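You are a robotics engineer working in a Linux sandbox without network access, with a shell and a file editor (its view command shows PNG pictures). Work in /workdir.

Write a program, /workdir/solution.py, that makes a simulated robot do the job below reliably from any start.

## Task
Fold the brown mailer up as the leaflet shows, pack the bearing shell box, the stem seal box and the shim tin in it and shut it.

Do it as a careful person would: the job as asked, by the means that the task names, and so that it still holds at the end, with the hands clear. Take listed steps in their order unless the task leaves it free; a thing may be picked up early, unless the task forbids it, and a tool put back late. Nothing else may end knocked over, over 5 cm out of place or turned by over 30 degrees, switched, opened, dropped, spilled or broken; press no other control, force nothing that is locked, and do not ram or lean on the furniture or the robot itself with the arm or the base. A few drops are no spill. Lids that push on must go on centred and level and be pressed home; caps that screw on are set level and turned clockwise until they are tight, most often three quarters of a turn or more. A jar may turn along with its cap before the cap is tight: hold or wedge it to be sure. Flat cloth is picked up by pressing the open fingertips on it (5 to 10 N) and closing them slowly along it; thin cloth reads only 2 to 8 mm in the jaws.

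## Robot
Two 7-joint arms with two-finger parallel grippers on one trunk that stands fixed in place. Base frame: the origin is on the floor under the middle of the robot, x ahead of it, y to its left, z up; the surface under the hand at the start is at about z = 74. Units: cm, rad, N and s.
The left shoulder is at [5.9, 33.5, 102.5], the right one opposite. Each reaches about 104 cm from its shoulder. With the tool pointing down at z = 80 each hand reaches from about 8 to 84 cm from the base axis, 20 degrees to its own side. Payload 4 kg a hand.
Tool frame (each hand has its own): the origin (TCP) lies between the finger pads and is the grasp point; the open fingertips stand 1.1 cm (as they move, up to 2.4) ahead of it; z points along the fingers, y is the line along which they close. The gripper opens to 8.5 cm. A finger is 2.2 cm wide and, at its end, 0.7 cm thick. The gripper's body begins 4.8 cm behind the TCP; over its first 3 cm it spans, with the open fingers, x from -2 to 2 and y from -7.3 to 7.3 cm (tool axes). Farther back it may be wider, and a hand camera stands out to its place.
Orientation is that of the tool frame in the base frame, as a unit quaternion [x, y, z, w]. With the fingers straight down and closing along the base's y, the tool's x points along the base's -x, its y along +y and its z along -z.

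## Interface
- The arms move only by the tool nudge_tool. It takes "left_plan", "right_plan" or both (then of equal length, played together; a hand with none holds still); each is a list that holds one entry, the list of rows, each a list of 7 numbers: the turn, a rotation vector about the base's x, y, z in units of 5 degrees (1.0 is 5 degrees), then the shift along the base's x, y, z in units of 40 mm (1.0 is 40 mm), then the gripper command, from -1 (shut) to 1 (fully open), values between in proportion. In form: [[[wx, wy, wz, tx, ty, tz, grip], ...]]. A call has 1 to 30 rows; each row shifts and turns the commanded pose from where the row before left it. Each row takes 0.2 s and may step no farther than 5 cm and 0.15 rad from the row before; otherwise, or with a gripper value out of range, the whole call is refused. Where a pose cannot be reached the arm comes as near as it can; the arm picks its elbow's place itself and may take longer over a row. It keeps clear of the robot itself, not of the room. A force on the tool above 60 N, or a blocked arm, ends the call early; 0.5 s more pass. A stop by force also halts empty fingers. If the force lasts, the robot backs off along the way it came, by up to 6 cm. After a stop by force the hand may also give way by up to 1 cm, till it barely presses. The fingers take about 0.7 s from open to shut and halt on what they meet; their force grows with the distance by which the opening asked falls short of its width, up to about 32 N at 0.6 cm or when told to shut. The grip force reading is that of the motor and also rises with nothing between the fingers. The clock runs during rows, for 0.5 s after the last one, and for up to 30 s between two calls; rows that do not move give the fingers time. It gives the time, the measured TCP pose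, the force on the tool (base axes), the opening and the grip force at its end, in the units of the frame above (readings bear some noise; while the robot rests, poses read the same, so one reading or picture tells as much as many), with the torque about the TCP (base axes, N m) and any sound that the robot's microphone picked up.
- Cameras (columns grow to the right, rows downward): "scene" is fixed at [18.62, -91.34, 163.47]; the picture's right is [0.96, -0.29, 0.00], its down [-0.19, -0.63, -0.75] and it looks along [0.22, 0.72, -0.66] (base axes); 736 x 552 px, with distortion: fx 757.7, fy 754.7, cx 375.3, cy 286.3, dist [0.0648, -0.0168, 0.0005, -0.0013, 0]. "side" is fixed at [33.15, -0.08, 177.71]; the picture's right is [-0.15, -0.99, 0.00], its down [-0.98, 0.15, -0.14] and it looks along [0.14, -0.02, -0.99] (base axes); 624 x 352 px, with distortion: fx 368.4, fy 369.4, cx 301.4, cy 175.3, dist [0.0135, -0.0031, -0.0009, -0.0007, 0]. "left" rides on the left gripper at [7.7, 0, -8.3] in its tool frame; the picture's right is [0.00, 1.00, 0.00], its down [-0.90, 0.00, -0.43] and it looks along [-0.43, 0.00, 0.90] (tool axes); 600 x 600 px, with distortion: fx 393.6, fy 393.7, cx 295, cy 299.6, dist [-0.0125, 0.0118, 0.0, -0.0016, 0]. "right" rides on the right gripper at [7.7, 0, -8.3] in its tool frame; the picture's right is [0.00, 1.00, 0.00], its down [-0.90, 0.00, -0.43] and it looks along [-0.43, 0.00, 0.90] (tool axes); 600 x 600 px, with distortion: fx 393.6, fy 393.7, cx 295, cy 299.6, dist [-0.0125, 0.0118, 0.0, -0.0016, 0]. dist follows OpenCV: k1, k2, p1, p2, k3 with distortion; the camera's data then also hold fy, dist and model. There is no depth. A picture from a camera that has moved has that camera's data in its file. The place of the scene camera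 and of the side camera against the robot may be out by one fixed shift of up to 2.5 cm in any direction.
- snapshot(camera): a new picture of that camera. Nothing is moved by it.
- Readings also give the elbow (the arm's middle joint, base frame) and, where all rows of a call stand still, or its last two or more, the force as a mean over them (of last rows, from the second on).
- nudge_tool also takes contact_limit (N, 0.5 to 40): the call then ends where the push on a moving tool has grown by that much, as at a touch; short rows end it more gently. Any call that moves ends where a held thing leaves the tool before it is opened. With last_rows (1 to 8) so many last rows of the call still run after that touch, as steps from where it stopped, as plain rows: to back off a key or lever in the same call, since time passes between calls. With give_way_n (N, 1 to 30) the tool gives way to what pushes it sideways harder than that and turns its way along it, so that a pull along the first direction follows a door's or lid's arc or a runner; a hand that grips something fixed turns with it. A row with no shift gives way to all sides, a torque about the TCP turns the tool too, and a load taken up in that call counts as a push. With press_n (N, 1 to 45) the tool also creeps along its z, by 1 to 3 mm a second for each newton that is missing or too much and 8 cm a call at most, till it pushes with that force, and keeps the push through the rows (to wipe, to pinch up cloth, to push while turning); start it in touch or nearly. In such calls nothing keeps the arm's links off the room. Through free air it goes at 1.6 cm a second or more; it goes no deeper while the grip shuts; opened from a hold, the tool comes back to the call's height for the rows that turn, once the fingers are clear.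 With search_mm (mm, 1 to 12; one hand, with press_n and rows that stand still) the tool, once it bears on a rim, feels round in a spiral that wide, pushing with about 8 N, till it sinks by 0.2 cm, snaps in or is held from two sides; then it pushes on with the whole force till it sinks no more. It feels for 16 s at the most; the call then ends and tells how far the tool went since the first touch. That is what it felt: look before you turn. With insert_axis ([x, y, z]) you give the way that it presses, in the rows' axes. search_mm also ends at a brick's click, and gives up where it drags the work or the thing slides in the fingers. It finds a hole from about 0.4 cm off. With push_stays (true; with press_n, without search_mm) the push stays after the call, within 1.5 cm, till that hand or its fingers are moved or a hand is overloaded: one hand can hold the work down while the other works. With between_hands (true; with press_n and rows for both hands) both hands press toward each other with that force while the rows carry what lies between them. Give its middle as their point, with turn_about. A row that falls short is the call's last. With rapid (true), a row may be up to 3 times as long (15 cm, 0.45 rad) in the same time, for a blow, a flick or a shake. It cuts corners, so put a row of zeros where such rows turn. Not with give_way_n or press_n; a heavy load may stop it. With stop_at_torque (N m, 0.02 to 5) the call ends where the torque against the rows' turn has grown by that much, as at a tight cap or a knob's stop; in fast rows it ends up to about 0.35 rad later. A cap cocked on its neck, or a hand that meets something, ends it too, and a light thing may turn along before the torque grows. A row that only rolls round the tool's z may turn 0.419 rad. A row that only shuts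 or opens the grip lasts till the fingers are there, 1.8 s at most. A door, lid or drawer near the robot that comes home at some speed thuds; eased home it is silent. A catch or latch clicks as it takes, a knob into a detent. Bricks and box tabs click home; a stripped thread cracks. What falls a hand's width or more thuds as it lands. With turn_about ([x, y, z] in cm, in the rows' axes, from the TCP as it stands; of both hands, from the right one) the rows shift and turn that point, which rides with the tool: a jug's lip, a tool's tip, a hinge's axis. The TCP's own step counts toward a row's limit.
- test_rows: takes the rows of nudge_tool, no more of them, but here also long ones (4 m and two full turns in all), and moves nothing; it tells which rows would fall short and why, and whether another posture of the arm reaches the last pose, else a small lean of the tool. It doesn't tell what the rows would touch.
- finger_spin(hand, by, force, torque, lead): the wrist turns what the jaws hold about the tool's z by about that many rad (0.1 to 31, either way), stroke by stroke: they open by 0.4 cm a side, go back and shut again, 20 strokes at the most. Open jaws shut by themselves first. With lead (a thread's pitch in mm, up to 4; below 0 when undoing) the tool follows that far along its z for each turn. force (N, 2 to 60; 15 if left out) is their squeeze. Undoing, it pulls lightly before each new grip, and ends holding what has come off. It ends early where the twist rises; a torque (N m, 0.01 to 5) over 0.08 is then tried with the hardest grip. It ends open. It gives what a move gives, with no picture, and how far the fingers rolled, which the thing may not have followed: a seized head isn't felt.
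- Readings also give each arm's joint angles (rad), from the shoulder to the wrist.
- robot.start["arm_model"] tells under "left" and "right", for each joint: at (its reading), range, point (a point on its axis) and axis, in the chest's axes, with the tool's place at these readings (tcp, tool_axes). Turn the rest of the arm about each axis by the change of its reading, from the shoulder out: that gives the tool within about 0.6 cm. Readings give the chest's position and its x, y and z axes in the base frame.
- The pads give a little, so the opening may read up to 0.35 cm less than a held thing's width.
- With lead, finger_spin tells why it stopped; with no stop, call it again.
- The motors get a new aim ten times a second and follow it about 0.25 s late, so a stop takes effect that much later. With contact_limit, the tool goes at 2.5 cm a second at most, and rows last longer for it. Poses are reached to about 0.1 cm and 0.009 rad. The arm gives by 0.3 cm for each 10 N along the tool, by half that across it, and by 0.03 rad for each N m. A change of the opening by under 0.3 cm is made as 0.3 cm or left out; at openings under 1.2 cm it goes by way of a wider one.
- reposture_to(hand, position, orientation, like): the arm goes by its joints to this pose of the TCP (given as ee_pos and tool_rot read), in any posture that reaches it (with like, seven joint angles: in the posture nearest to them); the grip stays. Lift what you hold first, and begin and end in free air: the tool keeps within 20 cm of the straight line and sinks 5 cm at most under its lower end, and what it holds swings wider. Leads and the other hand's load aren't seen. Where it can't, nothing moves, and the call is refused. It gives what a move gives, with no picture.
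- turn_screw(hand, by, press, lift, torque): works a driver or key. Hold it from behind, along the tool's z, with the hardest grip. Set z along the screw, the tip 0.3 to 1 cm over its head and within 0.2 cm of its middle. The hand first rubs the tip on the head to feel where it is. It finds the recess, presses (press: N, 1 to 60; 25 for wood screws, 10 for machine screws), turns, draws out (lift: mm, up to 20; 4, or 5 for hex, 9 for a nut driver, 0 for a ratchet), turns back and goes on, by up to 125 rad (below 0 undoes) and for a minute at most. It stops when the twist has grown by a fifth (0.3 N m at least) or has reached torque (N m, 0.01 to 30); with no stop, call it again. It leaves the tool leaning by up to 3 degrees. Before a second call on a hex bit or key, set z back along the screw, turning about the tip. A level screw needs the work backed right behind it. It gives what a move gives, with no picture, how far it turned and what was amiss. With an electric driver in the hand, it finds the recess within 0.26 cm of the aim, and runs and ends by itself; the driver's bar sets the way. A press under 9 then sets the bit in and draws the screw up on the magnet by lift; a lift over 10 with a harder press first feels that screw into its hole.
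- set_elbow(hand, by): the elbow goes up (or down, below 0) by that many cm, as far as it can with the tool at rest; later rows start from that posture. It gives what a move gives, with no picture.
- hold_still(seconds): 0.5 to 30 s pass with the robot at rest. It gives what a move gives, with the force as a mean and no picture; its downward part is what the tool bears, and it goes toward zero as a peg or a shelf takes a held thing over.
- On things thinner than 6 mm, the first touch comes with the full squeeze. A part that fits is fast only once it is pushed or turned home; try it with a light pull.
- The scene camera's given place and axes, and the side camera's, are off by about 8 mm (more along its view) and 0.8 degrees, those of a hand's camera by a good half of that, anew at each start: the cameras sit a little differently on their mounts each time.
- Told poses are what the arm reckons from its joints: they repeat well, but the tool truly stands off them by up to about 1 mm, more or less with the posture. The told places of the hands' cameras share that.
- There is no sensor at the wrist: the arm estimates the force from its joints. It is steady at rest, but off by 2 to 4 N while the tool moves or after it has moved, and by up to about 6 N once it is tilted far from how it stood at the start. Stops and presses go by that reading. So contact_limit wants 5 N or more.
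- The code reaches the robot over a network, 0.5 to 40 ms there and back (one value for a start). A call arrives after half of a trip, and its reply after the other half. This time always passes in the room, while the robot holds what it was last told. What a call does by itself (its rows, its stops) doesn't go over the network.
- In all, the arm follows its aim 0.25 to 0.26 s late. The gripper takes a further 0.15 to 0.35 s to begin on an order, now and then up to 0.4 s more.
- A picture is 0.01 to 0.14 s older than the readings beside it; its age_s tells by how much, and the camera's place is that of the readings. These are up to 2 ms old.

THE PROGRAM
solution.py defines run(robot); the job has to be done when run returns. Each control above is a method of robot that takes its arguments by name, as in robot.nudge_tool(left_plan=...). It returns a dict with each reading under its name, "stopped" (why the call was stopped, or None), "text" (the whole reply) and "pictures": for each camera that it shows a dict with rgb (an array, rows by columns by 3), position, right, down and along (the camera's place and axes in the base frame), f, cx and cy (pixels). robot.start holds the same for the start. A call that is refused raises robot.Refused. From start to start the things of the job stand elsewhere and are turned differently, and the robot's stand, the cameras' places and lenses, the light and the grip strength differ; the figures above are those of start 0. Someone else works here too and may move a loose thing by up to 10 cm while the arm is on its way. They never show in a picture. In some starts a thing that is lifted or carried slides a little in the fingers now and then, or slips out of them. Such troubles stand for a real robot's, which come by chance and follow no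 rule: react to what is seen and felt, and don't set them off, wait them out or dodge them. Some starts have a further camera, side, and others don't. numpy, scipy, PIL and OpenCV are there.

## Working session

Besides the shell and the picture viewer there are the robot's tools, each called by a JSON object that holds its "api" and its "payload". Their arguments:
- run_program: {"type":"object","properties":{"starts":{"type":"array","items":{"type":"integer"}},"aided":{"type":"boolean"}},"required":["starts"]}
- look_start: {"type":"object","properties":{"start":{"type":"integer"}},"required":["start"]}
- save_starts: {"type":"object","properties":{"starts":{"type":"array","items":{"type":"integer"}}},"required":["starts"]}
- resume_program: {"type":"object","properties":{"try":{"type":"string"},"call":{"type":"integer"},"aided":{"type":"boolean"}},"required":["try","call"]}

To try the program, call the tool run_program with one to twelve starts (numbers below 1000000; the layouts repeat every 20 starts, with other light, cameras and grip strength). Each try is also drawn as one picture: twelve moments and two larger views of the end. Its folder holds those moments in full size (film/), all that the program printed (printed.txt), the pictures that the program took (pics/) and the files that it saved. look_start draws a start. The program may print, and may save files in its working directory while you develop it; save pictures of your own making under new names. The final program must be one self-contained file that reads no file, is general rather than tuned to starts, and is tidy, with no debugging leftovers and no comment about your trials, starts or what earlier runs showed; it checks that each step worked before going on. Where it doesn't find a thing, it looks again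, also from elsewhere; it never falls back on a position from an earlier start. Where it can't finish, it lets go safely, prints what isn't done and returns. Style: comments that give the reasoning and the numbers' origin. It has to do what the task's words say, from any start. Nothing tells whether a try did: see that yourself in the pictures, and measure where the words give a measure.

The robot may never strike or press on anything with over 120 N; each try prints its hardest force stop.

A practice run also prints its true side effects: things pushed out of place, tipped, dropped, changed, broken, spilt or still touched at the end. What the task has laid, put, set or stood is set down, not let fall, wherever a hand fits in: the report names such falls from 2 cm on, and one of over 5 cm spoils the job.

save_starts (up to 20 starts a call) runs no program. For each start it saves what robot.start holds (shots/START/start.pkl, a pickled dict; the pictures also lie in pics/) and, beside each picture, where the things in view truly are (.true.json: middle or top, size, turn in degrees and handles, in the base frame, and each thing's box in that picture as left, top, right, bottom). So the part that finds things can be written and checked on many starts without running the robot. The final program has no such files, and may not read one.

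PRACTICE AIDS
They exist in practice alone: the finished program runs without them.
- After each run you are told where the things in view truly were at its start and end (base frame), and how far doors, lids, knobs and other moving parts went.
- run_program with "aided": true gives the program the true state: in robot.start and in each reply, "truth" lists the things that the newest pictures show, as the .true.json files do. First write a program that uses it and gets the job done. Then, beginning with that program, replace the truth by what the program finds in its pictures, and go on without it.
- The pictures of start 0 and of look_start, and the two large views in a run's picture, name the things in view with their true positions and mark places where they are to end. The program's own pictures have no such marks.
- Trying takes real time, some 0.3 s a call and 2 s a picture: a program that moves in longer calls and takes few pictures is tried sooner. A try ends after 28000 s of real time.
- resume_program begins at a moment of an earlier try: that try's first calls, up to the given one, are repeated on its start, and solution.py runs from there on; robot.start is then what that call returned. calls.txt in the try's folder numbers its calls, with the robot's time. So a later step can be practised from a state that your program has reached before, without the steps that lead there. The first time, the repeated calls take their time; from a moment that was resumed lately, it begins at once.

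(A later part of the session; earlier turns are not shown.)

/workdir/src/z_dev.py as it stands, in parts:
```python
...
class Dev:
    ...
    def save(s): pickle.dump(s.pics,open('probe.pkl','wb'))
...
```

```bash
cd /workdir; ls; cat dev/mk.sh; cat src/a_motion.py
```

```text
__pycache__
dev
pics
runs
shots
solution.py
src
start0
#!/bin/bash
cd /workdir; cat src/a_*.py src/b_*.py src/c_*.py src/z_dev.py - 2>/dev/null > solution.py; python3 -m py_compile solution.py
import re

import cv2
import numpy as np
from scipy.spatial.transform import Rotation

LEFT, RIGHT = 1, -1              # a hand is named by the sign of y on its side
NAME = {LEFT: 'left', RIGHT: 'right'}
TABLE = 74.0
TIP = 2.41                       # the shut fingertips stand this far ahead of the TCP
SHUT, OPEN = 0.0, 8.5
X, Y, Z = np.eye(3)


class Failed(Exception):
    """A step could not be done or did not hold."""


def vec(*v):
    return np.array(v, float)


def sin(deg):
    return np.sin(np.radians(deg))


def cos(deg):
    return np.cos(np.radians(deg))


def turn(axis, deg):
    return Rotation.from_rotvec(np.radians(deg) * np.asarray(axis, float)).as_matrix()


def leaning(lean_x, lean_y):
    return Rotation.from_rotvec(np.radians([-lean_y, lean_x, 0])).as_matrix()


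def attitude(yaw, lean_x=0.0, lean_y=0.0):
    """Tool axes of a hand that points down, is turned by yaw (0: its camera faces the robot)
    and then leans its wrist by so many degrees towards +x and +y."""
    return leaning(lean_x, lean_y) @ turn(Z, yaw) @ np.diag([-1.0, 1.0, -1.0])


def attitude_angles(axes, hand):
    """Inverse of attitude(). The wrist's range is a full turn about 130 degrees inwards."""
    up = -axes[:, 2]
    flat = max(np.hypot(up[0], up[1]), 1e-9)
    lean = np.degrees(np.arctan2(flat, up[2])) * up[:2] / flat
    camera = leaning(*lean).T @ axes[:, 0]
    yaw = np.degrees(np.arctan2(-camera[1], -camera[0]))
    return vec((yaw - 130 * hand + 180) % 360 - 180 + 130 * hand, *lean)


class Pose:
    """Where the shut fingertips are (or would be), the tool's axes and the jaws' opening."""

    def __init__(self, tip, axes, gap=SHUT):
        self.tip, self.axes, self.gap = np.array(tip, float), axes, gap

    def shifted(self, by):
        return Pose(self.tip + by, self.axes, self.gap)

    def backed(self, by):
        return self.shifted(-by * self.axes[:, 2])

    def opened(self, gap):
        return Pose(self.tip, self.axes, gap)

    def turned(self, point, axis, deg):
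        rot = turn(axis, deg)
        return Pose(point + rot @ (self.tip - point), rot @ self.axes, self.gap)

    def mirrored(self, side):
        """Poses are written for the left side; this gives them for the side asked."""
        flip = np.diag([1.0, side, 1.0])
        return Pose(flip @ self.tip, flip @ self.axes @ flip, self.gap)


def pose(x, y, z, yaw=0.0, lean_x=0.0, lean_y=0.0, gap=SHUT):
    return Pose((x, y, z), attitude(yaw, lean_x, lean_y), gap)


class Frame:
    """A place on the table: origin on the table top, turned by yaw about the vertical."""

    def __init__(self, x, y, yaw, z=TABLE):
        self.origin, self.yaw, self.rot = vec(x, y, z), yaw, turn(Z, yaw)

    def point(self, p):
        return self.origin + np.asarray(p, float) @ self.rot.T

    def local(self, p):
        return (np.asarray(p, float) - self.origin) @ self.rot

    def __call__(self, p, side=LEFT):
        p = p.mirrored(side)
        return Pose(self.point(p.tip), self.rot @ p.axes, p.gap)


# Corners of the shut fingertips in tool axes: 2.2 by 1.5 cm at the end, 2.7 thick from 0.6 cm up.
TIP_CORNERS = np.array([(x, s * y, z) for x in (-1.1, 1.1) for s in (-1, 1) for y, z in ((.75, 0), (1.35, -.6))])


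def touching(point, normal, axes):
    """The pose at which the shut fingertips just touch a card whose middle plane passes through point."""
    return Pose(point + normal * (.15 + np.max(-TIP_CORNERS @ axes.T @ normal)), axes)


def astride(point, normal, axes, across, stop=None):
    """One finger touches the card at point. The other, which lies from it in the direction across,
    is opened till its pad is at stop along that direction."""
    corners = np.vstack([TIP_CORNERS, [(-1.1, 0, 0), (1.1, 0, 0)]]) @ axes.T
    tip = point + normal * (.15 + np.max(-corners[corners @ across < .1 + 1.1 * abs(axes[:, 0] @ across)] @ normal))
    gap = 0.0 if stop is None else stop - tip @ across
    return Pose(tip + gap / 2 * across, axes, gap).backed(-shortening(gap))


def shortening(gap):
    """The fingers swing on links, so their tips draw back as they open: 1.3 cm when fully open."""
    return 1.3 * (gap / OPEN) ** 2.5


class Arms:
    """Turns lists of poses into rows for nudge_tool and keeps track of what was commanded."""

    def __init__(self, robot):
        self.robot, self.reply = robot, robot.start
        self.aim = {hand: self.measured(hand) for hand in NAME}

    def read(self, hand, what):
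        return np.array(self.reply[NAME[hand] + '_' + what], float)

    def gap(self, hand):
        return float(self.read(hand, 'finger_gap'))

    def measured(self, hand, gap=None):
        axes = Rotation.from_quat(self.read(hand, 'tool_rot')).as_matrix()
        if gap is None:
            gap = min(OPEN, self.gap(hand)) if self.gap(hand) > .6 else SHUT
        return Pose(self.read(hand, 'ee_pos') + TIP * axes[:, 2], axes, gap)

    def rows(self, plans, step, swing):
        """Cuts the legs between the poses into rows; gives them and the pose that each ends at."""
        rows, ends = {hand: [] for hand in plans}, {hand: [self.aim[hand]] for hand in plans}
        for i in range(max(len(plan) for plan in plans.values())):
            legs = {}
            for hand, plan in plans.items():
                goal = plan[min(i, len(plan) - 1)]
                start, end = (np.r_[p.tip, attitude_angles(p.axes, hand)] for p in (ends[hand][-1], goal))
                legs[hand] = start, end - start, goal.gap
            count = max(max(np.linalg.norm(d[:3]) / step, np.linalg.norm(d[3:]) / swing) for _, d, _ in legs.values())
            count = max(1, int(np.ceil(count - 1e-6)))
            for hand, (start, change, gap) in legs.items():
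                for k in range(1, count + 1):
                    old, new = ends[hand][-1], pose(*(start + change * k / count), gap)
                    spin = Rotation.from_matrix(new.axes @ old.axes.T).as_rotvec()
                    shift = new.backed(TIP).tip - old.backed(TIP).tip
                    rows[hand].append(np.r_[np.degrees(spin) / 5, shift / 4, 2 * gap / OPEN - 1].tolist())
                    ends[hand].append(new)
        return rows, {hand: poses[1:] for hand, poses in ends.items()}

    def move(self, plans, step=3.0, swing=7.0, **options):
        """Takes each hand through its poses, all in step, at most step cm and swing degrees a row
        (0.2 s). Returns whether the move was cut short by a touch."""
        while plans:
            rows, ends = self.rows(plans, step, swing)
            done = min(30, *(len(r) for r in rows.values()))
            self.reply = self.robot.nudge_tool(
                **{NAME[hand] + '_plan': [rows[hand][:done]] for hand in plans}, **options)
            stop, short = self.reply['stopped'], 'out of reach' in self.reply['text']
            for hand in plans:
                self.aim[hand] = ends[hand][done - 1]
                if stop or short or 'press_n' in options:
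                    self.aim[hand] = self.measured(hand, self.aim[hand].gap)
            if short:
                raise Failed('a pose was out of reach')
            if stop and 'left the tool' in stop:
                # Also told of jaws that were only shut on themselves; a real hold is checked by its user.
                row = re.search(r'row (\d+)', stop)
                done = int(row.group(1)) if row else done
            elif stop and 'contact_limit' in options:
                return True
            elif stop:
                raise Failed('a move was stopped: ' + stop)
            plans = {hand: poses[done:] for hand, poses in ends.items() if poses[done:]}
        return False

    def go(self, hand, *poses, **options):
        return self.move({hand: list(poses)}, **options)

    def grip(self, hand, gap):
        self.go(hand, *[self.aim[hand].opened(gap)] * 4)
        return self.gap(hand)

    def press(self, hand, newtons=24):
        """Bears down and keeps doing so while the other hand works."""
        self.go(hand, *[self.aim[hand]] * 4, press_n=newtons, push_stays=True)

    def wait(self, seconds):
        self.reply = self.robot.hold_still(seconds=seconds)
```

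```bash
cd /workdir; cat src/c_job.py; cat src/z_dev.py
```

```text
# The blank, in its own frame: origin under the floor's middle, x towards the lid, y to the left.
HALF_X, HALF_Y = 6.15, 10.32     # the floor's creases
WALL = 6.92                      # from a floor crease to the wall's top
CARD = .3


class Job:
    def __init__(self, robot):
        self.robot, self.arms = robot, Arms(robot)
        self.box = None

    def look(self):
        D.snap('look', 'side')
        self.box = D.frame()

    def rest(self, hand):
        return pose(42, self.box.origin[1] + 24 * hand, TABLE + 28, 0, gap=SHUT)

    def clear(self, *hands):
        self.arms.move({hand: [self.rest(hand)] for hand in hands or NAME})

    def front_wall(self):
        arms = self.arms
        # The end of the wall that is nearer to the table's edge is lifted.
        end = 4 * np.sign(self.box.yaw)
        hand = LEFT if self.box.origin[1] < 0 else RIGHT
        holder = -hand
        lean = -20
        axes = attitude(90, lean)
        up, face = -axes[:, 2], vec(cos(lean), 0, -sin(lean))
        hinge = vec(-HALF_X, end * hand, CARD / 2)

        def pushing(angle, inside=0.0):
            along, outward = vec(-cos(angle), 0, sin(angle)), vec(-sin(angle), 0, -cos(angle))
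            if angle < 90 + lean:
                return Pose(hinge + WALL * along + .15 * outward - 2 * up + (inside - 1.35) * face, axes)
            return touching(hinge + 5.2 * along, outward, axes)

        hold = pose(4, (end * hand - 2) * hand * holder, CARD, 90, 10)
        arms.go(holder, self.box(hold.backed(12), holder))
        for _ in range(5):
            need = self.box.point((-HALF_X - WALL, end, 0))[0] - (self.edge - 2.2)
            print('need',need)
            if need < .4:
                break
            arms.go(holder, self.box(hold.backed(.4), holder))
            arms.press(holder, 12)
            arms.go(holder, arms.aim[holder].shifted(-X * min(2 * need, 8)), step=.7, press_n=12)
            arms.go(holder, arms.aim[holder].backed(3))
            self.look()
        box = self.box
        self.clear()
        arms.go(hand, box(pushing(0, -.8).backed(14), hand), box(pushing(0, -.8).backed(3.5), hand))
        arms.go(holder, box(hold.backed(12), holder), box(hold.backed(.4), holder))
        arms.press(holder)
        if arms.go(hand, box(pushing(0, -.8), hand), step=.5, contact_limit=8):
            raise Failed('table in the way')
        arms.go(hand, box(pushing(0, .3), hand), step=.3); D.show('touch',box)
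        for aa in ((5,10,15,20),(30,40,50,60),range(70,146,15)):
            arms.go(hand, *[box(pushing(a, .3), hand) for a in aa], step=.8); D.show('%d'%aa[-1],box)
        arms.go(hand, box(pushing(148), hand), step=.8); D.show('148',box)
        arms.wait(5); D.show('held',box)
        arms.go(hand, *[box(pushing(a), hand) for a in (130, 110, 90, 75)], step=1.5)
        arms.move({h: [arms.aim[h].backed(14)] for h in NAME})
        self.clear(holder)
        self.clear(hand)
        self.look()
        D.show('done',box)

    def back_wall(self):
        arms, box = self.arms, self.box
        hand = LEFT if box.yaw > 0 else RIGHT
        holder = -hand
        hold = pose(-HALF_X - .3, 3, 3.5, 90, -5)
        arms.go(holder, box(hold.backed(12).opened(4), holder), box(hold.opened(4), holder))
        print('gap', arms.grip(holder, SHUT))

        def holding(tilt):
            return box(hold.turned(vec(0, 25, 0), X, -tilt), holder)

        slant = 25
        along, camera = -vec(sin(slant), cos(slant), 0), vec(cos(slant), -sin(slant), 0)
        grasp = Pose((9.8, 11.7, CARD / 2), np.c_[camera, np.cross(along, camera), along])

        def turning(tilt, angle, flex):
            return box(grasp.turned(vec(0, 10, CARD / 2), X, flex).turned(vec(HALF_X, 0, CARD / 2), Y, -angle)
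                       .turned(vec(0, -25, 0), X, tilt), hand)

        arms.go(holder, *[holding(t) for t in (5, 10, 15, 20)], step=1, swing=2.5)
        start = turning(20, 0, 0).opened(5)
        arms.go(hand, start.backed(9).shifted(8 * Z), start.backed(7), start)
        print('gap', arms.grip(hand, SHUT)); D.show('pinched', box)
        path = np.linspace((20, 0, 0), (0, 50, 15), 11)[1:]
        arms.move({hand: [turning(*p) for p in path], holder: [holding(p[0]) for p in path]}, step=1, swing=3)
        D.show('50', box)
        arms.grip(holder, 4)
        arms.go(holder, arms.aim[holder].backed(8), self.rest(holder))
        D.show('free', box)
        flex = lambda a: np.interp(a, (50, 90, 120, 155), (15, 0, -10, -36))
        for aa in ((60,70,80,90,100,110,120),(128,136,143,150,155)):
            arms.go(hand, *[turning(0, a, flex(a)) for a in aa], step=1, swing=4); D.show('%d'%aa[-1], box)
        arms.wait(5); D.snap('b','side'); D.show('held', box)
        arms.go(hand, *[turning(0, a, min(flex(a), -12)) for a in (145, 135, 120, 105, 90, 87)], step=1, swing=4)
        arms.grip(hand, 3)
        arms.go(hand, arms.aim[hand].backed(7), arms.aim[hand].backed(10).shifted(8 * Z), self.rest(hand))
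        self.look()
        D.show('done', box)

    def take_front(self, hand, y):
        hold = pose(-HALF_X - .5, y, 3.5, 90, -9, 15)
        arms, box = self.arms, self.box
        arms.go(hand, box(hold.backed(12).opened(4), hand), box(hold.opened(4), hand))
        print('gap', arms.grip(hand, SHUT))
        return hold

    def let_go(self, hand, gap=4, back=8):
        self.arms.grip(hand, gap)
        self.arms.go(hand, self.arms.aim[hand].backed(back), self.rest(hand))

    def square_up(self):
        arms, box = self.arms, self.box
        goal = Frame(max(45, self.edge + 7), np.clip(box.origin[1], -10, 2), 0)
        hand = LEFT if box.origin[1] < 0 else RIGHT
        hold = self.take_front(hand, 4)
        arms.go(hand, box(hold.shifted(.4 * Z), hand), goal(hold.shifted(.4 * Z), hand), goal(hold, hand), step=1, swing=3)
        self.box = goal
        self.let_go(hand)
        self.look(); D.show('squared', goal)

    def ears(self, hand, last):
        arms, box, holder = self.arms, self.box, -hand
        hold = pose(-.5, 5, CARD, 0, 0, 10)
        arms.go(holder, box(hold.backed(12), holder), box(hold.backed(.5), holder))
        arms.press(holder)
        for end in (1, -1):
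            up, inward = vec(end * cos(84), 0, sin(84)), vec(-end * sin(84), 0, cos(84))
            hinge = vec(end * HALF_X, 10, CARD / 2) + 3.2 * up

            def pushing(angle):
                part = np.clip(angle / 90, 0, 1)
                axes = attitude(0, -15 * part, 55 - 15 * part) if end > 0 else attitude(0, 0, 15)
                along, outward = cos(angle) * Y + sin(angle) * inward, sin(angle) * Y - cos(angle) * inward
                return box(touching(hinge + 4 * along, outward, axes), hand)

            start = pushing(-40 if end > 0 else -25)
            arms.go(hand, start.backed(8).shifted(6 * Z), start.backed(6), start)
            arms.go(hand, *[pushing(a) for a in range(-15, 151, 15)], step=1.2); D.show('150', box)
            arms.wait(4.5)
            arms.go(hand, *[pushing(a) for a in (135, 120, 100, 80, 65)], pushing(65).backed(9), step=1.5)
            if end > 0:
                arms.go(hand, box(pose(-2, 24, 14, 0, 0, 25), hand))
        if last:
            axes = attitude(0, 15, 50)
            up = lambda a: box(touching(vec(HALF_X + 5.3 * cos(a), 8, CARD / 2 + 5.3 * sin(a)), vec(sin(a), 0, -cos(a)), axes), hand)
            arms.go(hand, box(pose(-2, 24, 14, 0, 0, 25), hand), up(55).backed(14), up(55))
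            arms.go(hand, up(70), up(80), up(91), step=.6); arms.wait(9); D.show('up', box)
            arms.go(hand, up(65), up(65).backed(14))
        arms.move({h: [arms.aim[h].backed(12 * (h == holder)), self.rest(h)] for h in NAME})
        self.look(); D.show('ears', box)

    def on_side_wall(self, hand, wall, roll, lean=0.0, outer=None, out=4.0):
        """The inner finger touches the inner wall 4 cm from its crease; the outer one is at y = outer."""
        def way(angle):
            return vec(0, cos(angle), sin(angle))
        axes, normal = attitude(0, -5, lean), way(wall + roll - 90)
        point = vec(-1, HALF_Y, CARD / 2) + WALL * way(wall) + .69 * way(wall + roll / 2) + out * way(wall + roll)
        finger = touching(point, normal, axes) if wall + roll <= 180 else Pose(point + normal * CARD / 2, axes)
        gap = 0 if outer is None else outer - finger.tip[1]
        return self.box(finger.shifted(gap / 2 * Y).backed(-shortening(gap)).opened(gap), hand)

    def raise_side(self, hand):
        arms, box, holder = self.arms, self.box, -hand
        hold = self.take_front(holder, 5)
        hold = hold.turned(vec(-HALF_X, 0, CARD / 2), Y, 8)
        tilt, pivot = 19, HALF_Y + .15

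        def holding(part):
            return box(hold.turned(vec(0, pivot, 0), X, -tilt * part), holder)

        arms.go(holder, holding(.5), holding(1), step=1, swing=2.5); D.snap('t','side'); D.show('tilt', box)
        path = [self.on_side_wall(hand, *p) for p in ((22, 14, 62), (45, 24, 46), (65, 32, 35), (85, 40, 30))]
        under = path[0]
        arms.go(hand, under.shifted(box.rot @ vec(0, 12 * hand, 8)), under.shifted(box.rot @ vec(0, 9 * hand, 0)), under)
        arms.go(holder, holding(.5), holding(0), step=1, swing=2.5); D.show('down', box)
        arms.go(hand, *path[1:], step=1.2); D.show('85', box)
        arms.wait(2)
        arms.go(hand, path[2], path[1], path[1].backed(8), self.rest(hand), step=2)
        self.let_go(holder)
        self.look(); D.show('raised', box)

    def roll_side(self, hand, first):
        arms, box, holder = self.arms, self.box, -hand
        if first:
            notch = box(pose(0, 10, 6, 90, 0, 10, 4.4), holder)
            arms.go(holder, notch.backed(10), notch.backed(1.5))
            arms.go(holder, notch, step=.3); D.show('6', box)
            arms.grip(holder, 2.8); D.show('g%.2f'%arms.gap(holder), box)
            arms.go(holder, arms.aim[holder].shifted(-.55 * Z), step=.2)
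        else:
            hold = pose(-.5, 2, CARD, 0, 0, 8)
            arms.go(holder, box(hold.backed(12), holder), box(hold.backed(.5), holder))
            arms.press(holder)
        D.snap('t','side'); D.show('hold', box); print(box.local(arms.aim[holder].tip))
        pushing = lambda *p: self.on_side_wall(hand, *p)
        arms.go(hand, pushing(35, 15, 40).backed(8), pushing(35, 15, 40))
        arms.go(hand, pushing(50, 24, 35), pushing(65, 32, 28), pushing(80, 42, 10), pushing(85, 58), step=1); D.show('85', box)
        arms.go(hand, *[pushing(85, 58, 0, y) for y in np.linspace(9.3, 12.6, 7)]); D.show('open', box)
        arms.go(hand, pushing(86, 76, 0, 12.5), pushing(86, 94, 0, 12.4), pushing(86, 112, 0, 12.1), step=.4); D.show('112', box)
        arms.go(hand, *[pushing(87, r, 0, y) for r, y in np.linspace((116, 11.9), (132, 11.1), 6)]); D.show('132', box)
        arms.go(hand, *[pushing(89, r, 0, y, d) for r, y, d in np.linspace((135, 11.05, 4.2), (158, 10.7, 6.3), 8)]); D.show('158', box)
        print(box.local(arms.aim[hand].tip), arms.aim[hand].gap)
        arms.go(hand, *[box(pose(-1, y, 1.0, 0, -5, 0, g), hand) for y, g in np.linspace((9.2, 2.4), (10, 0), 5)]); D.show('%.2f'%arms.gap(hand), box)
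        arms.grip(hand, 2)
        top = box(pose(-1, 9.65, 7.7, 0, -5), hand)
        arms.go(hand, top.backed(.5).opened(2)); arms.grip(hand, SHUT); D.show('up', box)
        arms.go(hand, top); arms.press(hand, 26); D.show('pressed', box); print(box.local(arms.aim[hand].tip))
        arms.move({h: [arms.aim[h].backed(10), self.rest(h)] for h in NAME})
        self.look(); D.show('done', box)

    def pin(self, holder, y):
        hold = self.box(pose(-2.5, y, CARD, 0, -15, 8), holder)
        self.arms.go(holder, hold.backed(14), hold.backed(.5))
        self.arms.press(holder)

    def flap(self, hand, deep=115):
        arms, box = self.arms, self.box
        crease = vec(HALF_X + .2, 0, 19.02)
        grasp = Pose(crease + (0, 6, 3), attitude(270, 0, 90))
        folded = lambda a: box(grasp.turned(crease, Y, -a), hand)
        start = folded(0).opened(5)
        arms.go(hand, box(pose(0, 26, 26, 180, 0, 45), hand), start.backed(12), start)
        print('gap', arms.grip(hand, SHUT)); D.show('pinch', box)
        arms.go(hand, *[folded(a) for a in np.linspace(0, deep, 13)[1:]], swing=5); D.snap('a','side'); D.show('deep', box)
        arms.wait(4)
        arms.go(hand, *[folded(a) for a in np.linspace(deep, .6 * deep, 6)[1:]], swing=5)
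        arms.grip(hand, 3)
        arms.go(hand, arms.aim[hand].backed(12).opened(SHUT)); D.snap('a','side'); D.show('flap', box)

    def wing(self, hand, deep=150):
        arms, box = self.arms, self.box
        axes = attitude(90, 0, 65)

        def pushing(angle, stop=None):
            along, outward = vec(-sin(angle), cos(angle), 0), vec(cos(angle), sin(angle), 0)
            return box(astride(vec(HALF_X, 9.2, 12.5) + 4 * along, outward, axes, X, stop), hand)

        arms.go(hand, pushing(-20).backed(10), pushing(-20))
        for aa in ((0, 15, 30, 45), (60, 75, 88)):
            arms.go(hand, *[pushing(a) for a in aa], step=1); D.snap('a','side'); D.show('%d' % aa[-1], box)
        arms.go(hand, *[pushing(88, x) for x in np.linspace(2.5, 7, 6)]); D.show('open', box)
        arms.go(hand, *[pushing(a, x) for a, x in np.linspace((92, 7), (deep, 6.4), 12)], step=.4); D.snap('a','side'); D.show('deep', box)
        arms.wait(4)
        arms.go(hand, *[pushing(a, x) for a, x in np.linspace((deep, 6.4), (80, 7), 6)], pushing(80, 7).backed(10).opened(SHUT))
        arms.go(hand, self.rest(hand)); D.snap('a','side'); D.show('wing', box)

    def shut_lid(self, hand):
        arms, box, holder = self.arms, self.box, -hand
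        hinge = vec(HALF_X, 0, CARD / 2 + WALL)

        def way(angle):
            return vec(cos(angle), 0, sin(angle))

        def on_flap(lid, flap, lean, gap=5.2):
            point = hinge + 11.95 * way(90 + lid) + 4.3 * way(90 + lid + flap)
            axes = attitude(90, lean)
            p = astride(point, way(lid + flap), axes, way(-lean))
            return box(p.shifted(gap / 2 * way(-lean)).backed(-shortening(gap)).opened(gap), hand)

        def on_lid(lid, lean, gap):
            point = hinge + 7.65 * way(90 + lid)
            p = astride(point, way(lid), attitude(90, lean), -way(-lean))
            return box(p.shifted(-gap / 2 * way(-lean)).backed(-shortening(gap)).opened(gap), hand)

        stop = box(touching(vec(HALF_X, 0, 5), X, attitude(0, 12, 60)), holder)
        arms.go(holder, stop.backed(22).shifted(box.rot @ vec(1, 0, 3)), stop.shifted(box.rot @ X), stop); D.show('stop', box)
        start = on_flap(0, 58, 0)
        arms.go(hand, start.backed(6).shifted(box.rot @ vec(0, 20 * hand, 0)), start.backed(6), start)
        for p in ((15, 72, -7), (30, 79, -14), (45, 88, -20), (52, 100, -20), (55, 112, -20), (60, 112, -25), (65, 112, -30)):
            arms.go(hand, on_flap(*p), step=.7); D.snap('a', 'side'); D.show(str(p), box)
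        arms.go(hand, *[on_lid(65, -30, g) for g in np.linspace(5.2, 8, 6)]); D.snap('a', 'side'); D.show('open', box)
        for p in ((72, -27), (80, -25), (86, -25), (90, -25), (92, -25)):
            arms.go(hand, on_lid(*p, 8), step=.5); D.snap('a', 'side'); D.show(str(p), box)
        arms.wait(6); D.snap('a', 'side'); D.show('held', box)
        arms.move({h: [arms.aim[h].backed(14), self.rest(h)] for h in NAME})
        self.look(); D.show('shut', box); arms.wait(10); self.look(); D.show('later', box)

# ---------------------------------------------------------------- dev aids
import pickle
np.set_printoptions(precision=2,suppress=True,linewidth=200)
SHORT={'front wall':'F','back wall':'B','lid':'Lid','tuck flap':'T','left front ear':'lfe','right front ear':'rfe','left back ear':'lbe','right back ear':'rbe',
 'left outer wall':'lo','right outer wall':'ro','left wall top':'lt','right wall top':'rt','left inner wall':'li','right inner wall':'ri','left lid wing':'lw','right lid wing':'rw'}
class Dev:
    def __init__(s,robot):
        s.r=robot; s.pics={}; s.th={}; s.fresh={}; s.last=robot.start; s.start=robot.start; s.Refused=robot.Refused; s.keep(robot.start)
    def keep(s,r):
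        t=r.get('truth') or []
        if isinstance(t,dict): t=t['things']
        s.fresh={x['name']:x for x in t}; s.th.update(s.fresh); s.last={**s.last,**r}
        for l in r['text'].split('\n'):
            if not l.startswith(('time_s','left_','right_','chest','truth','left joints allow','right joints allow','stops so far','taken')) and 'as much as was asked' not in l and r is not s.start:
                print('  note:',l[:230])
        for h in ('left','right'):
            if r.get(h+'_elbow',[0,0,99])[2]<92: print('  LOW ELBOW',h,r[h+'_elbow'])
        return r
    def __getattr__(s,n):
        f=getattr(s.r,n)
        return lambda **kw: s.keep(f(**kw))
    def snap(s,n,c): s.pics[n]=s.snapshot(camera=c)['pictures'][c]; s.pics[n]['truth']=s.fresh
    def ang(s):
        a={SHORT[k[13:]]:v['now'] for k,v in s.fresh.items() if 'now' in v}; m=s.fresh.get('brown mailer')
        if m and m['tilt']<2:
            f=Frame(m['centre'][0],m['centre'][1],m['yaw']+90)
            w=[s.where(n) for n in('left lid wing','right lid wing')]
            if 'B' not in a and w[0] is not None and w[1] is not None and abs(a.get('Lid',0))<3:
                p=f.local((w[0]+w[1])/2); a['b']=np.degrees(np.arctan2(p[2]-.15,p[0]-6.15))
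        for n,k in (('left back ear','B'),('right back ear','B'),('left front ear','F'),('right front ear','F')):
            t=s.fresh.get('brown mailer '+n)
            if t and k not in a and m and m['tilt']<2:
                ax=np.array(t['axis']); ax=ax*np.sign(ax[2]); ax=ax@turn(Z,m['yaw']+90)
                a[k]=np.degrees(np.arctan2(ax[2],ax[0]*(1 if k=='B' else -1))); a.pop('b',None)
        return a
    def frame(s):
        m=s.th['brown mailer']; a=m['yaw']+90
        for n,sg in (('front wall',1),('back wall',1),('left outer wall',0),('right outer wall',0)):
            t=s.fresh.get('brown mailer '+n)
            if t:
                b=np.degrees(np.arctan2(t['axis'][1],t['axis'][0])); b=(b-a+45)%90-45+a; a=(a+b)/2; break
        return Frame(m['centre'][0],m['centre'][1],a)
    def show(s,tag,fr=None):
        m=s.fresh.get('brown mailer'); w=''
        if m: w='%s %.0f t%s'%(np.array(m['centre'])-[0,0,74] if fr is None else fr.local(m['centre']),m['yaw']+90-(fr.yaw if fr else 0),m['tilt'])
        print(tag,'t=%.0f'%s.last['time_s'],w,' '.join('%s=%.0f'%(k,v) for k,v in sorted(s.ang().items()) if abs(v)>=1.5),
              '| L',np.round(s.last['left_ft_force']).astype(int),'R',np.round(s.last['right_ft_force']).astype(int))
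    def where(s,n):
        t=s.fresh.get('brown mailer '+n); return None if t is None else np.array(t['centre'])
    def save(s): pickle.dump(s.pics,open('probe.pkl','wb'))
def run(robot):
    global D
    D=Dev(robot)
    try: test(Job(D))
    except Failed as e: print('FAILED',e); D.show('at fail')
    finally: D.save()
EDGES={(41,2):30.5,(55,-7):42.5,(49,-10):35,(37,2):24.5,(53,-15):39.7,(55,-3):40.5,(56,2):40.2,(47,0):31.2,(49,3):29.8,(38,-15):24.6,(42,-12):30,(45,-22):30.1,(56,7):40.2,(54,0):40.4,(49,6):35.3,(42,-8):24.3}
def edge(j): return EDGES[min(EDGES,key=lambda k:np.hypot(*(j.box.origin[:2]-k)))]
```

```bash
cd /workdir; cat dev/common.py; cat dev/edge.py; cat dev/kin.py; cat dev/sheet.py; ls runs | tail -20; ls shots/0 shots/0/pics
```

```text
import pickle,numpy as np,cv2,json,glob
from PIL import Image
def proj(p,P):
    q=P-p['position']; x=q@p['right'];y=q@p['down'];z=np.maximum(q@p['along'],1e-3)
    x=x/z;y=y/z;k1,k2,p1,p2,k3=p['dist'];r2=np.minimum(x*x+y*y,3)
    f=1+k1*r2+k2*r2*r2
    xd=x*f+2*p1*x*y+p2*(r2+2*x*x); yd=y*f+p1*(r2+2*y*y)+2*p2*x*y
    return p['f']*xd+p['cx'],p['fy']*yd+p['cy']
def truth(s):
    th={}
    for f in glob.glob(f'/workdir/shots/{s}/pics/*.true.json'):
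        for t in json.load(open(f))['things']: th[t['name']]=t
    return th
def start(s): return pickle.load(open(f'/workdir/shots/{s}/start.pkl','rb'))
def frame(th):
    c=np.array(th['brown mailer']['centre'])
    l=np.array(th['brown mailer left inner wall']['centre'])-np.array(th['brown mailer right inner wall']['centre'])
    return c[0],c[1],np.degrees(np.arctan2(-l[0],l[1]))
def lastrun(): return sorted(glob.glob('/workdir/runs/*'))[-1]
from common import *
for s in range(20):
    p=start(s)['pictures'];x0,y0,a=frame(truth(s));o=[]
    for c in('side','scene'):
        xs=np.arange(19,55,.2);ys=np.arange(y0-50,y0+50,.5)
        P=np.stack(np.broadcast_arrays(xs[:,None],ys[None],74.),-1)
        u,v=proj(p[c],P);g=cv2.remap(p[c]['rgb'][...,2].astype('f4'),u.astype('f4'),v.astype('f4'),1)
        d=np.clip(g[3:]-g[:-3],-20,20).mean(1);o.append(round(xs[d.argmax()]+.3,1))
    print(s,o,round(x0-o[0],1),end=' | ')
import numpy as np,pickle
from scipy.spatial.transform import Rotation as Rot
_d=pickle.load(open('/workdir/shots/0/start.pkl','rb'))
CH=np.array([0,0,102.48])
def rv(a,t):
    K=np.array([[0,-a[2],a[1]],[a[2],0,-a[0]],[-a[1],a[0],0]]); return np.eye(3)+np.sin(t)*K+(1-np.cos(t))*K@K
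class Arm:
    def __init__(s,h,d=_d):
        m=d['arm_model'][h]; s.at=np.array(m['at']); s.rng=np.array(m['range']); s.pt=np.array(m['point'])+CH
        s.ax=np.array(m['axis']); s.ax/=np.linalg.norm(s.ax,axis=1)[:,None]; s.tcp=np.array(m['tcp'])+CH; s.R0=np.array(m['tool_axes']).T; s.q=s.at.copy(); s.h=h
    def fk(s,q):
        R=np.eye(3);t=np.zeros(3);P=[];A=[]
        for i in range(7):
            P.append(R@s.pt[i]+t);A.append(R@s.ax[i])
            Q=rv(s.ax[i],q[i]-s.at[i]); t=t+R@(s.pt[i]-Q@s.pt[i]); R=R@Q
        return R@s.tcp+t,R@s.R0,np.array(P),np.array(A)
    def ik(s,p,R,q=None,it=40):
        q=(s.q if q is None else q).copy()
        for k in range(it):
            x,Q,P,A=s.fk(q)
            e=np.r_[(p-x)/30,Rot.from_matrix(R@Q.T).as_rotvec()]
            if np.abs(e).max()<1e-3 and k>1: break
            J=np.vstack([np.cross(A,x-P).T/30,A.T])
            mar=np.minimum(q-s.rng[:,0],s.rng[:,1]-q); mid=s.rng.mean(1)
            g=np.where(mar<.35,np.sign(mid-q)*(.35-mar),0)*.3
            Jp=J.T@np.linalg.inv(J@J.T+1e-4*np.eye(6))
            dq=Jp@e+(np.eye(7)-Jp@J)@g
            dq*=min(1,.3/np.abs(dq).max())
            q=np.clip(q+dq,s.rng[:,0],s.rng[:,1])
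        return q,np.abs(e).max()
def rot(ax,a): return Rot.from_euler(ax,a,degrees=True).as_matrix()
def orient(yaw,lx,ly): return Rot.from_rotvec(np.radians([-ly,lx,0])).as_matrix()@rot('z',yaw)@np.diag([-1.,1,-1])
def reach(h,tip,yaw,lx,ly):
    a=Arm(h); x0=a.tcp+[0,0,-2.41]; q=a.q
    for f in np.linspace(0,1,16)[1:]:
        R=orient(yaw*f,lx*f,ly*f); q,e=a.ik(x0+(np.array(tip)-x0)*f-2.41*R[:,2],R,q,15)
    q,e=a.ik(np.array(tip)-2.41*R[:,2],R,q,60)
    return e<2e-3,q,a.fk(q)[2]
if __name__=='__main__':
    np.set_printoptions(precision=2,suppress=True,linewidth=200)
    for tip in ([25,-5,76],[35,-5,76],[45,-5,76],[60,-5,76],[45,-25,76]):
        print(tip,'rows lx -60..60, cols ly -75..30')
        for lx in range(-60,61,20):
            print('%4d'%lx,' '.join('#' if reach('right',tip,-90,lx,ly)[0] else '.' for ly in range(-75,31,15)))
import sys,glob,pickle,os
from PIL import Image,ImageDraw
run=sorted(glob.glob('/workdir/runs/*'))[-1]
d=pickle.load(open(run+'/probe.pkl','rb'))
names=sys.argv[1:] or list(d)
n=len(names);c=min(n,3) if n!=4 else 2;S=600
W=Image.new('RGB',(S*c,S*((n+c-1)//c)))
for i,k in enumerate(names):
    im=Image.fromarray(d[k]['rgb'])
    if im.size==(600,600): im=im.rotate(180)
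    im.thumbnail((S,S)); ImageDraw.Draw(im).text((5,5),k,fill=(255,255,0))
    W.paste(im,((i%c)*S,(i//c)*S))
W.save('/workdir/dev/a.png')
036_start8
037_start8
038_start8
039_start8
040_start8
041_start8
042_start8
043_start8
044_start8
045_start8
046_start8
047_start8
048_start21
048_start23
048_start24
048_start30
048_start32
048_start35
048_start36
048_start38
shots/0:
pics
start.pkl

shots/0/pics:
000_left.json
000_left.png
000_left.true.json
000_right.json
000_right.png
000_right.true.json
000_scene.json
000_scene.png
000_scene.true.json
000_side.json
000_side.png
000_side.true.json
```

```bash
cd /workdir/dev; cat > sh2.py <<'E'
import sys,pickle
from PIL import Image,ImageDraw
run=sys.argv[1]
d=pickle.load(open('/workdir/runs/'+run+'/probe.pkl','rb'))
names=sys.argv[2:] or list(d)
n=len(names);c=min(n,3) if n!=4 else 2;S=600
W=Image.new('RGB',(S*c,S*((n+c-1)//c)))
for i,k in enumerate(names):
    im=Image.fromarray(d[k]['rgb'])
    if im.size==(600,600): im=im.rotate(180)
    im.thumbnail((S,S)); ImageDraw.Draw(im).text((5,5),k,fill=(255,255,0))
    W.paste(im,((i%c)*S,(i//c)*S))
W.save('/workdir/dev/a.png')
E
python3 sh2.py 048_start23 Al Ar Bl Br Cl Cr Dl El 'shim tin'; python3 -c "
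import pickle
d=pickle.load(open('/workdir/runs/048_start23/probe.pkl','rb'));print(list(d));print({k:v for k,v in d['Al'].items() if k not in('rgb','truth')})"
```

```text
['Al', 'Ar', 'Bl', 'Br', 'Cl', 'Cr', 'Dl', 'Dr', 'El', 'Er', 'bearing shell box', 'shim tin', 'stem seal box']
{'position': array([ 32.33,  22.04, 126.71]), 'right': array([ 3.0e-04,  1.0e+00, -3.5e-03]), 'down': array([0.9019, 0.0013, 0.432 ]), 'along': array([ 0.432 , -0.0033, -0.9019]), 'f': 393.6, 'cx': 295.0, 'cy': 299.6, 'fy': 393.7, 'dist': array([-0.0125,  0.0118,  0.    , -0.0016,  0.    ]), 'model': 'radial', 'age_s': 0.018}
```

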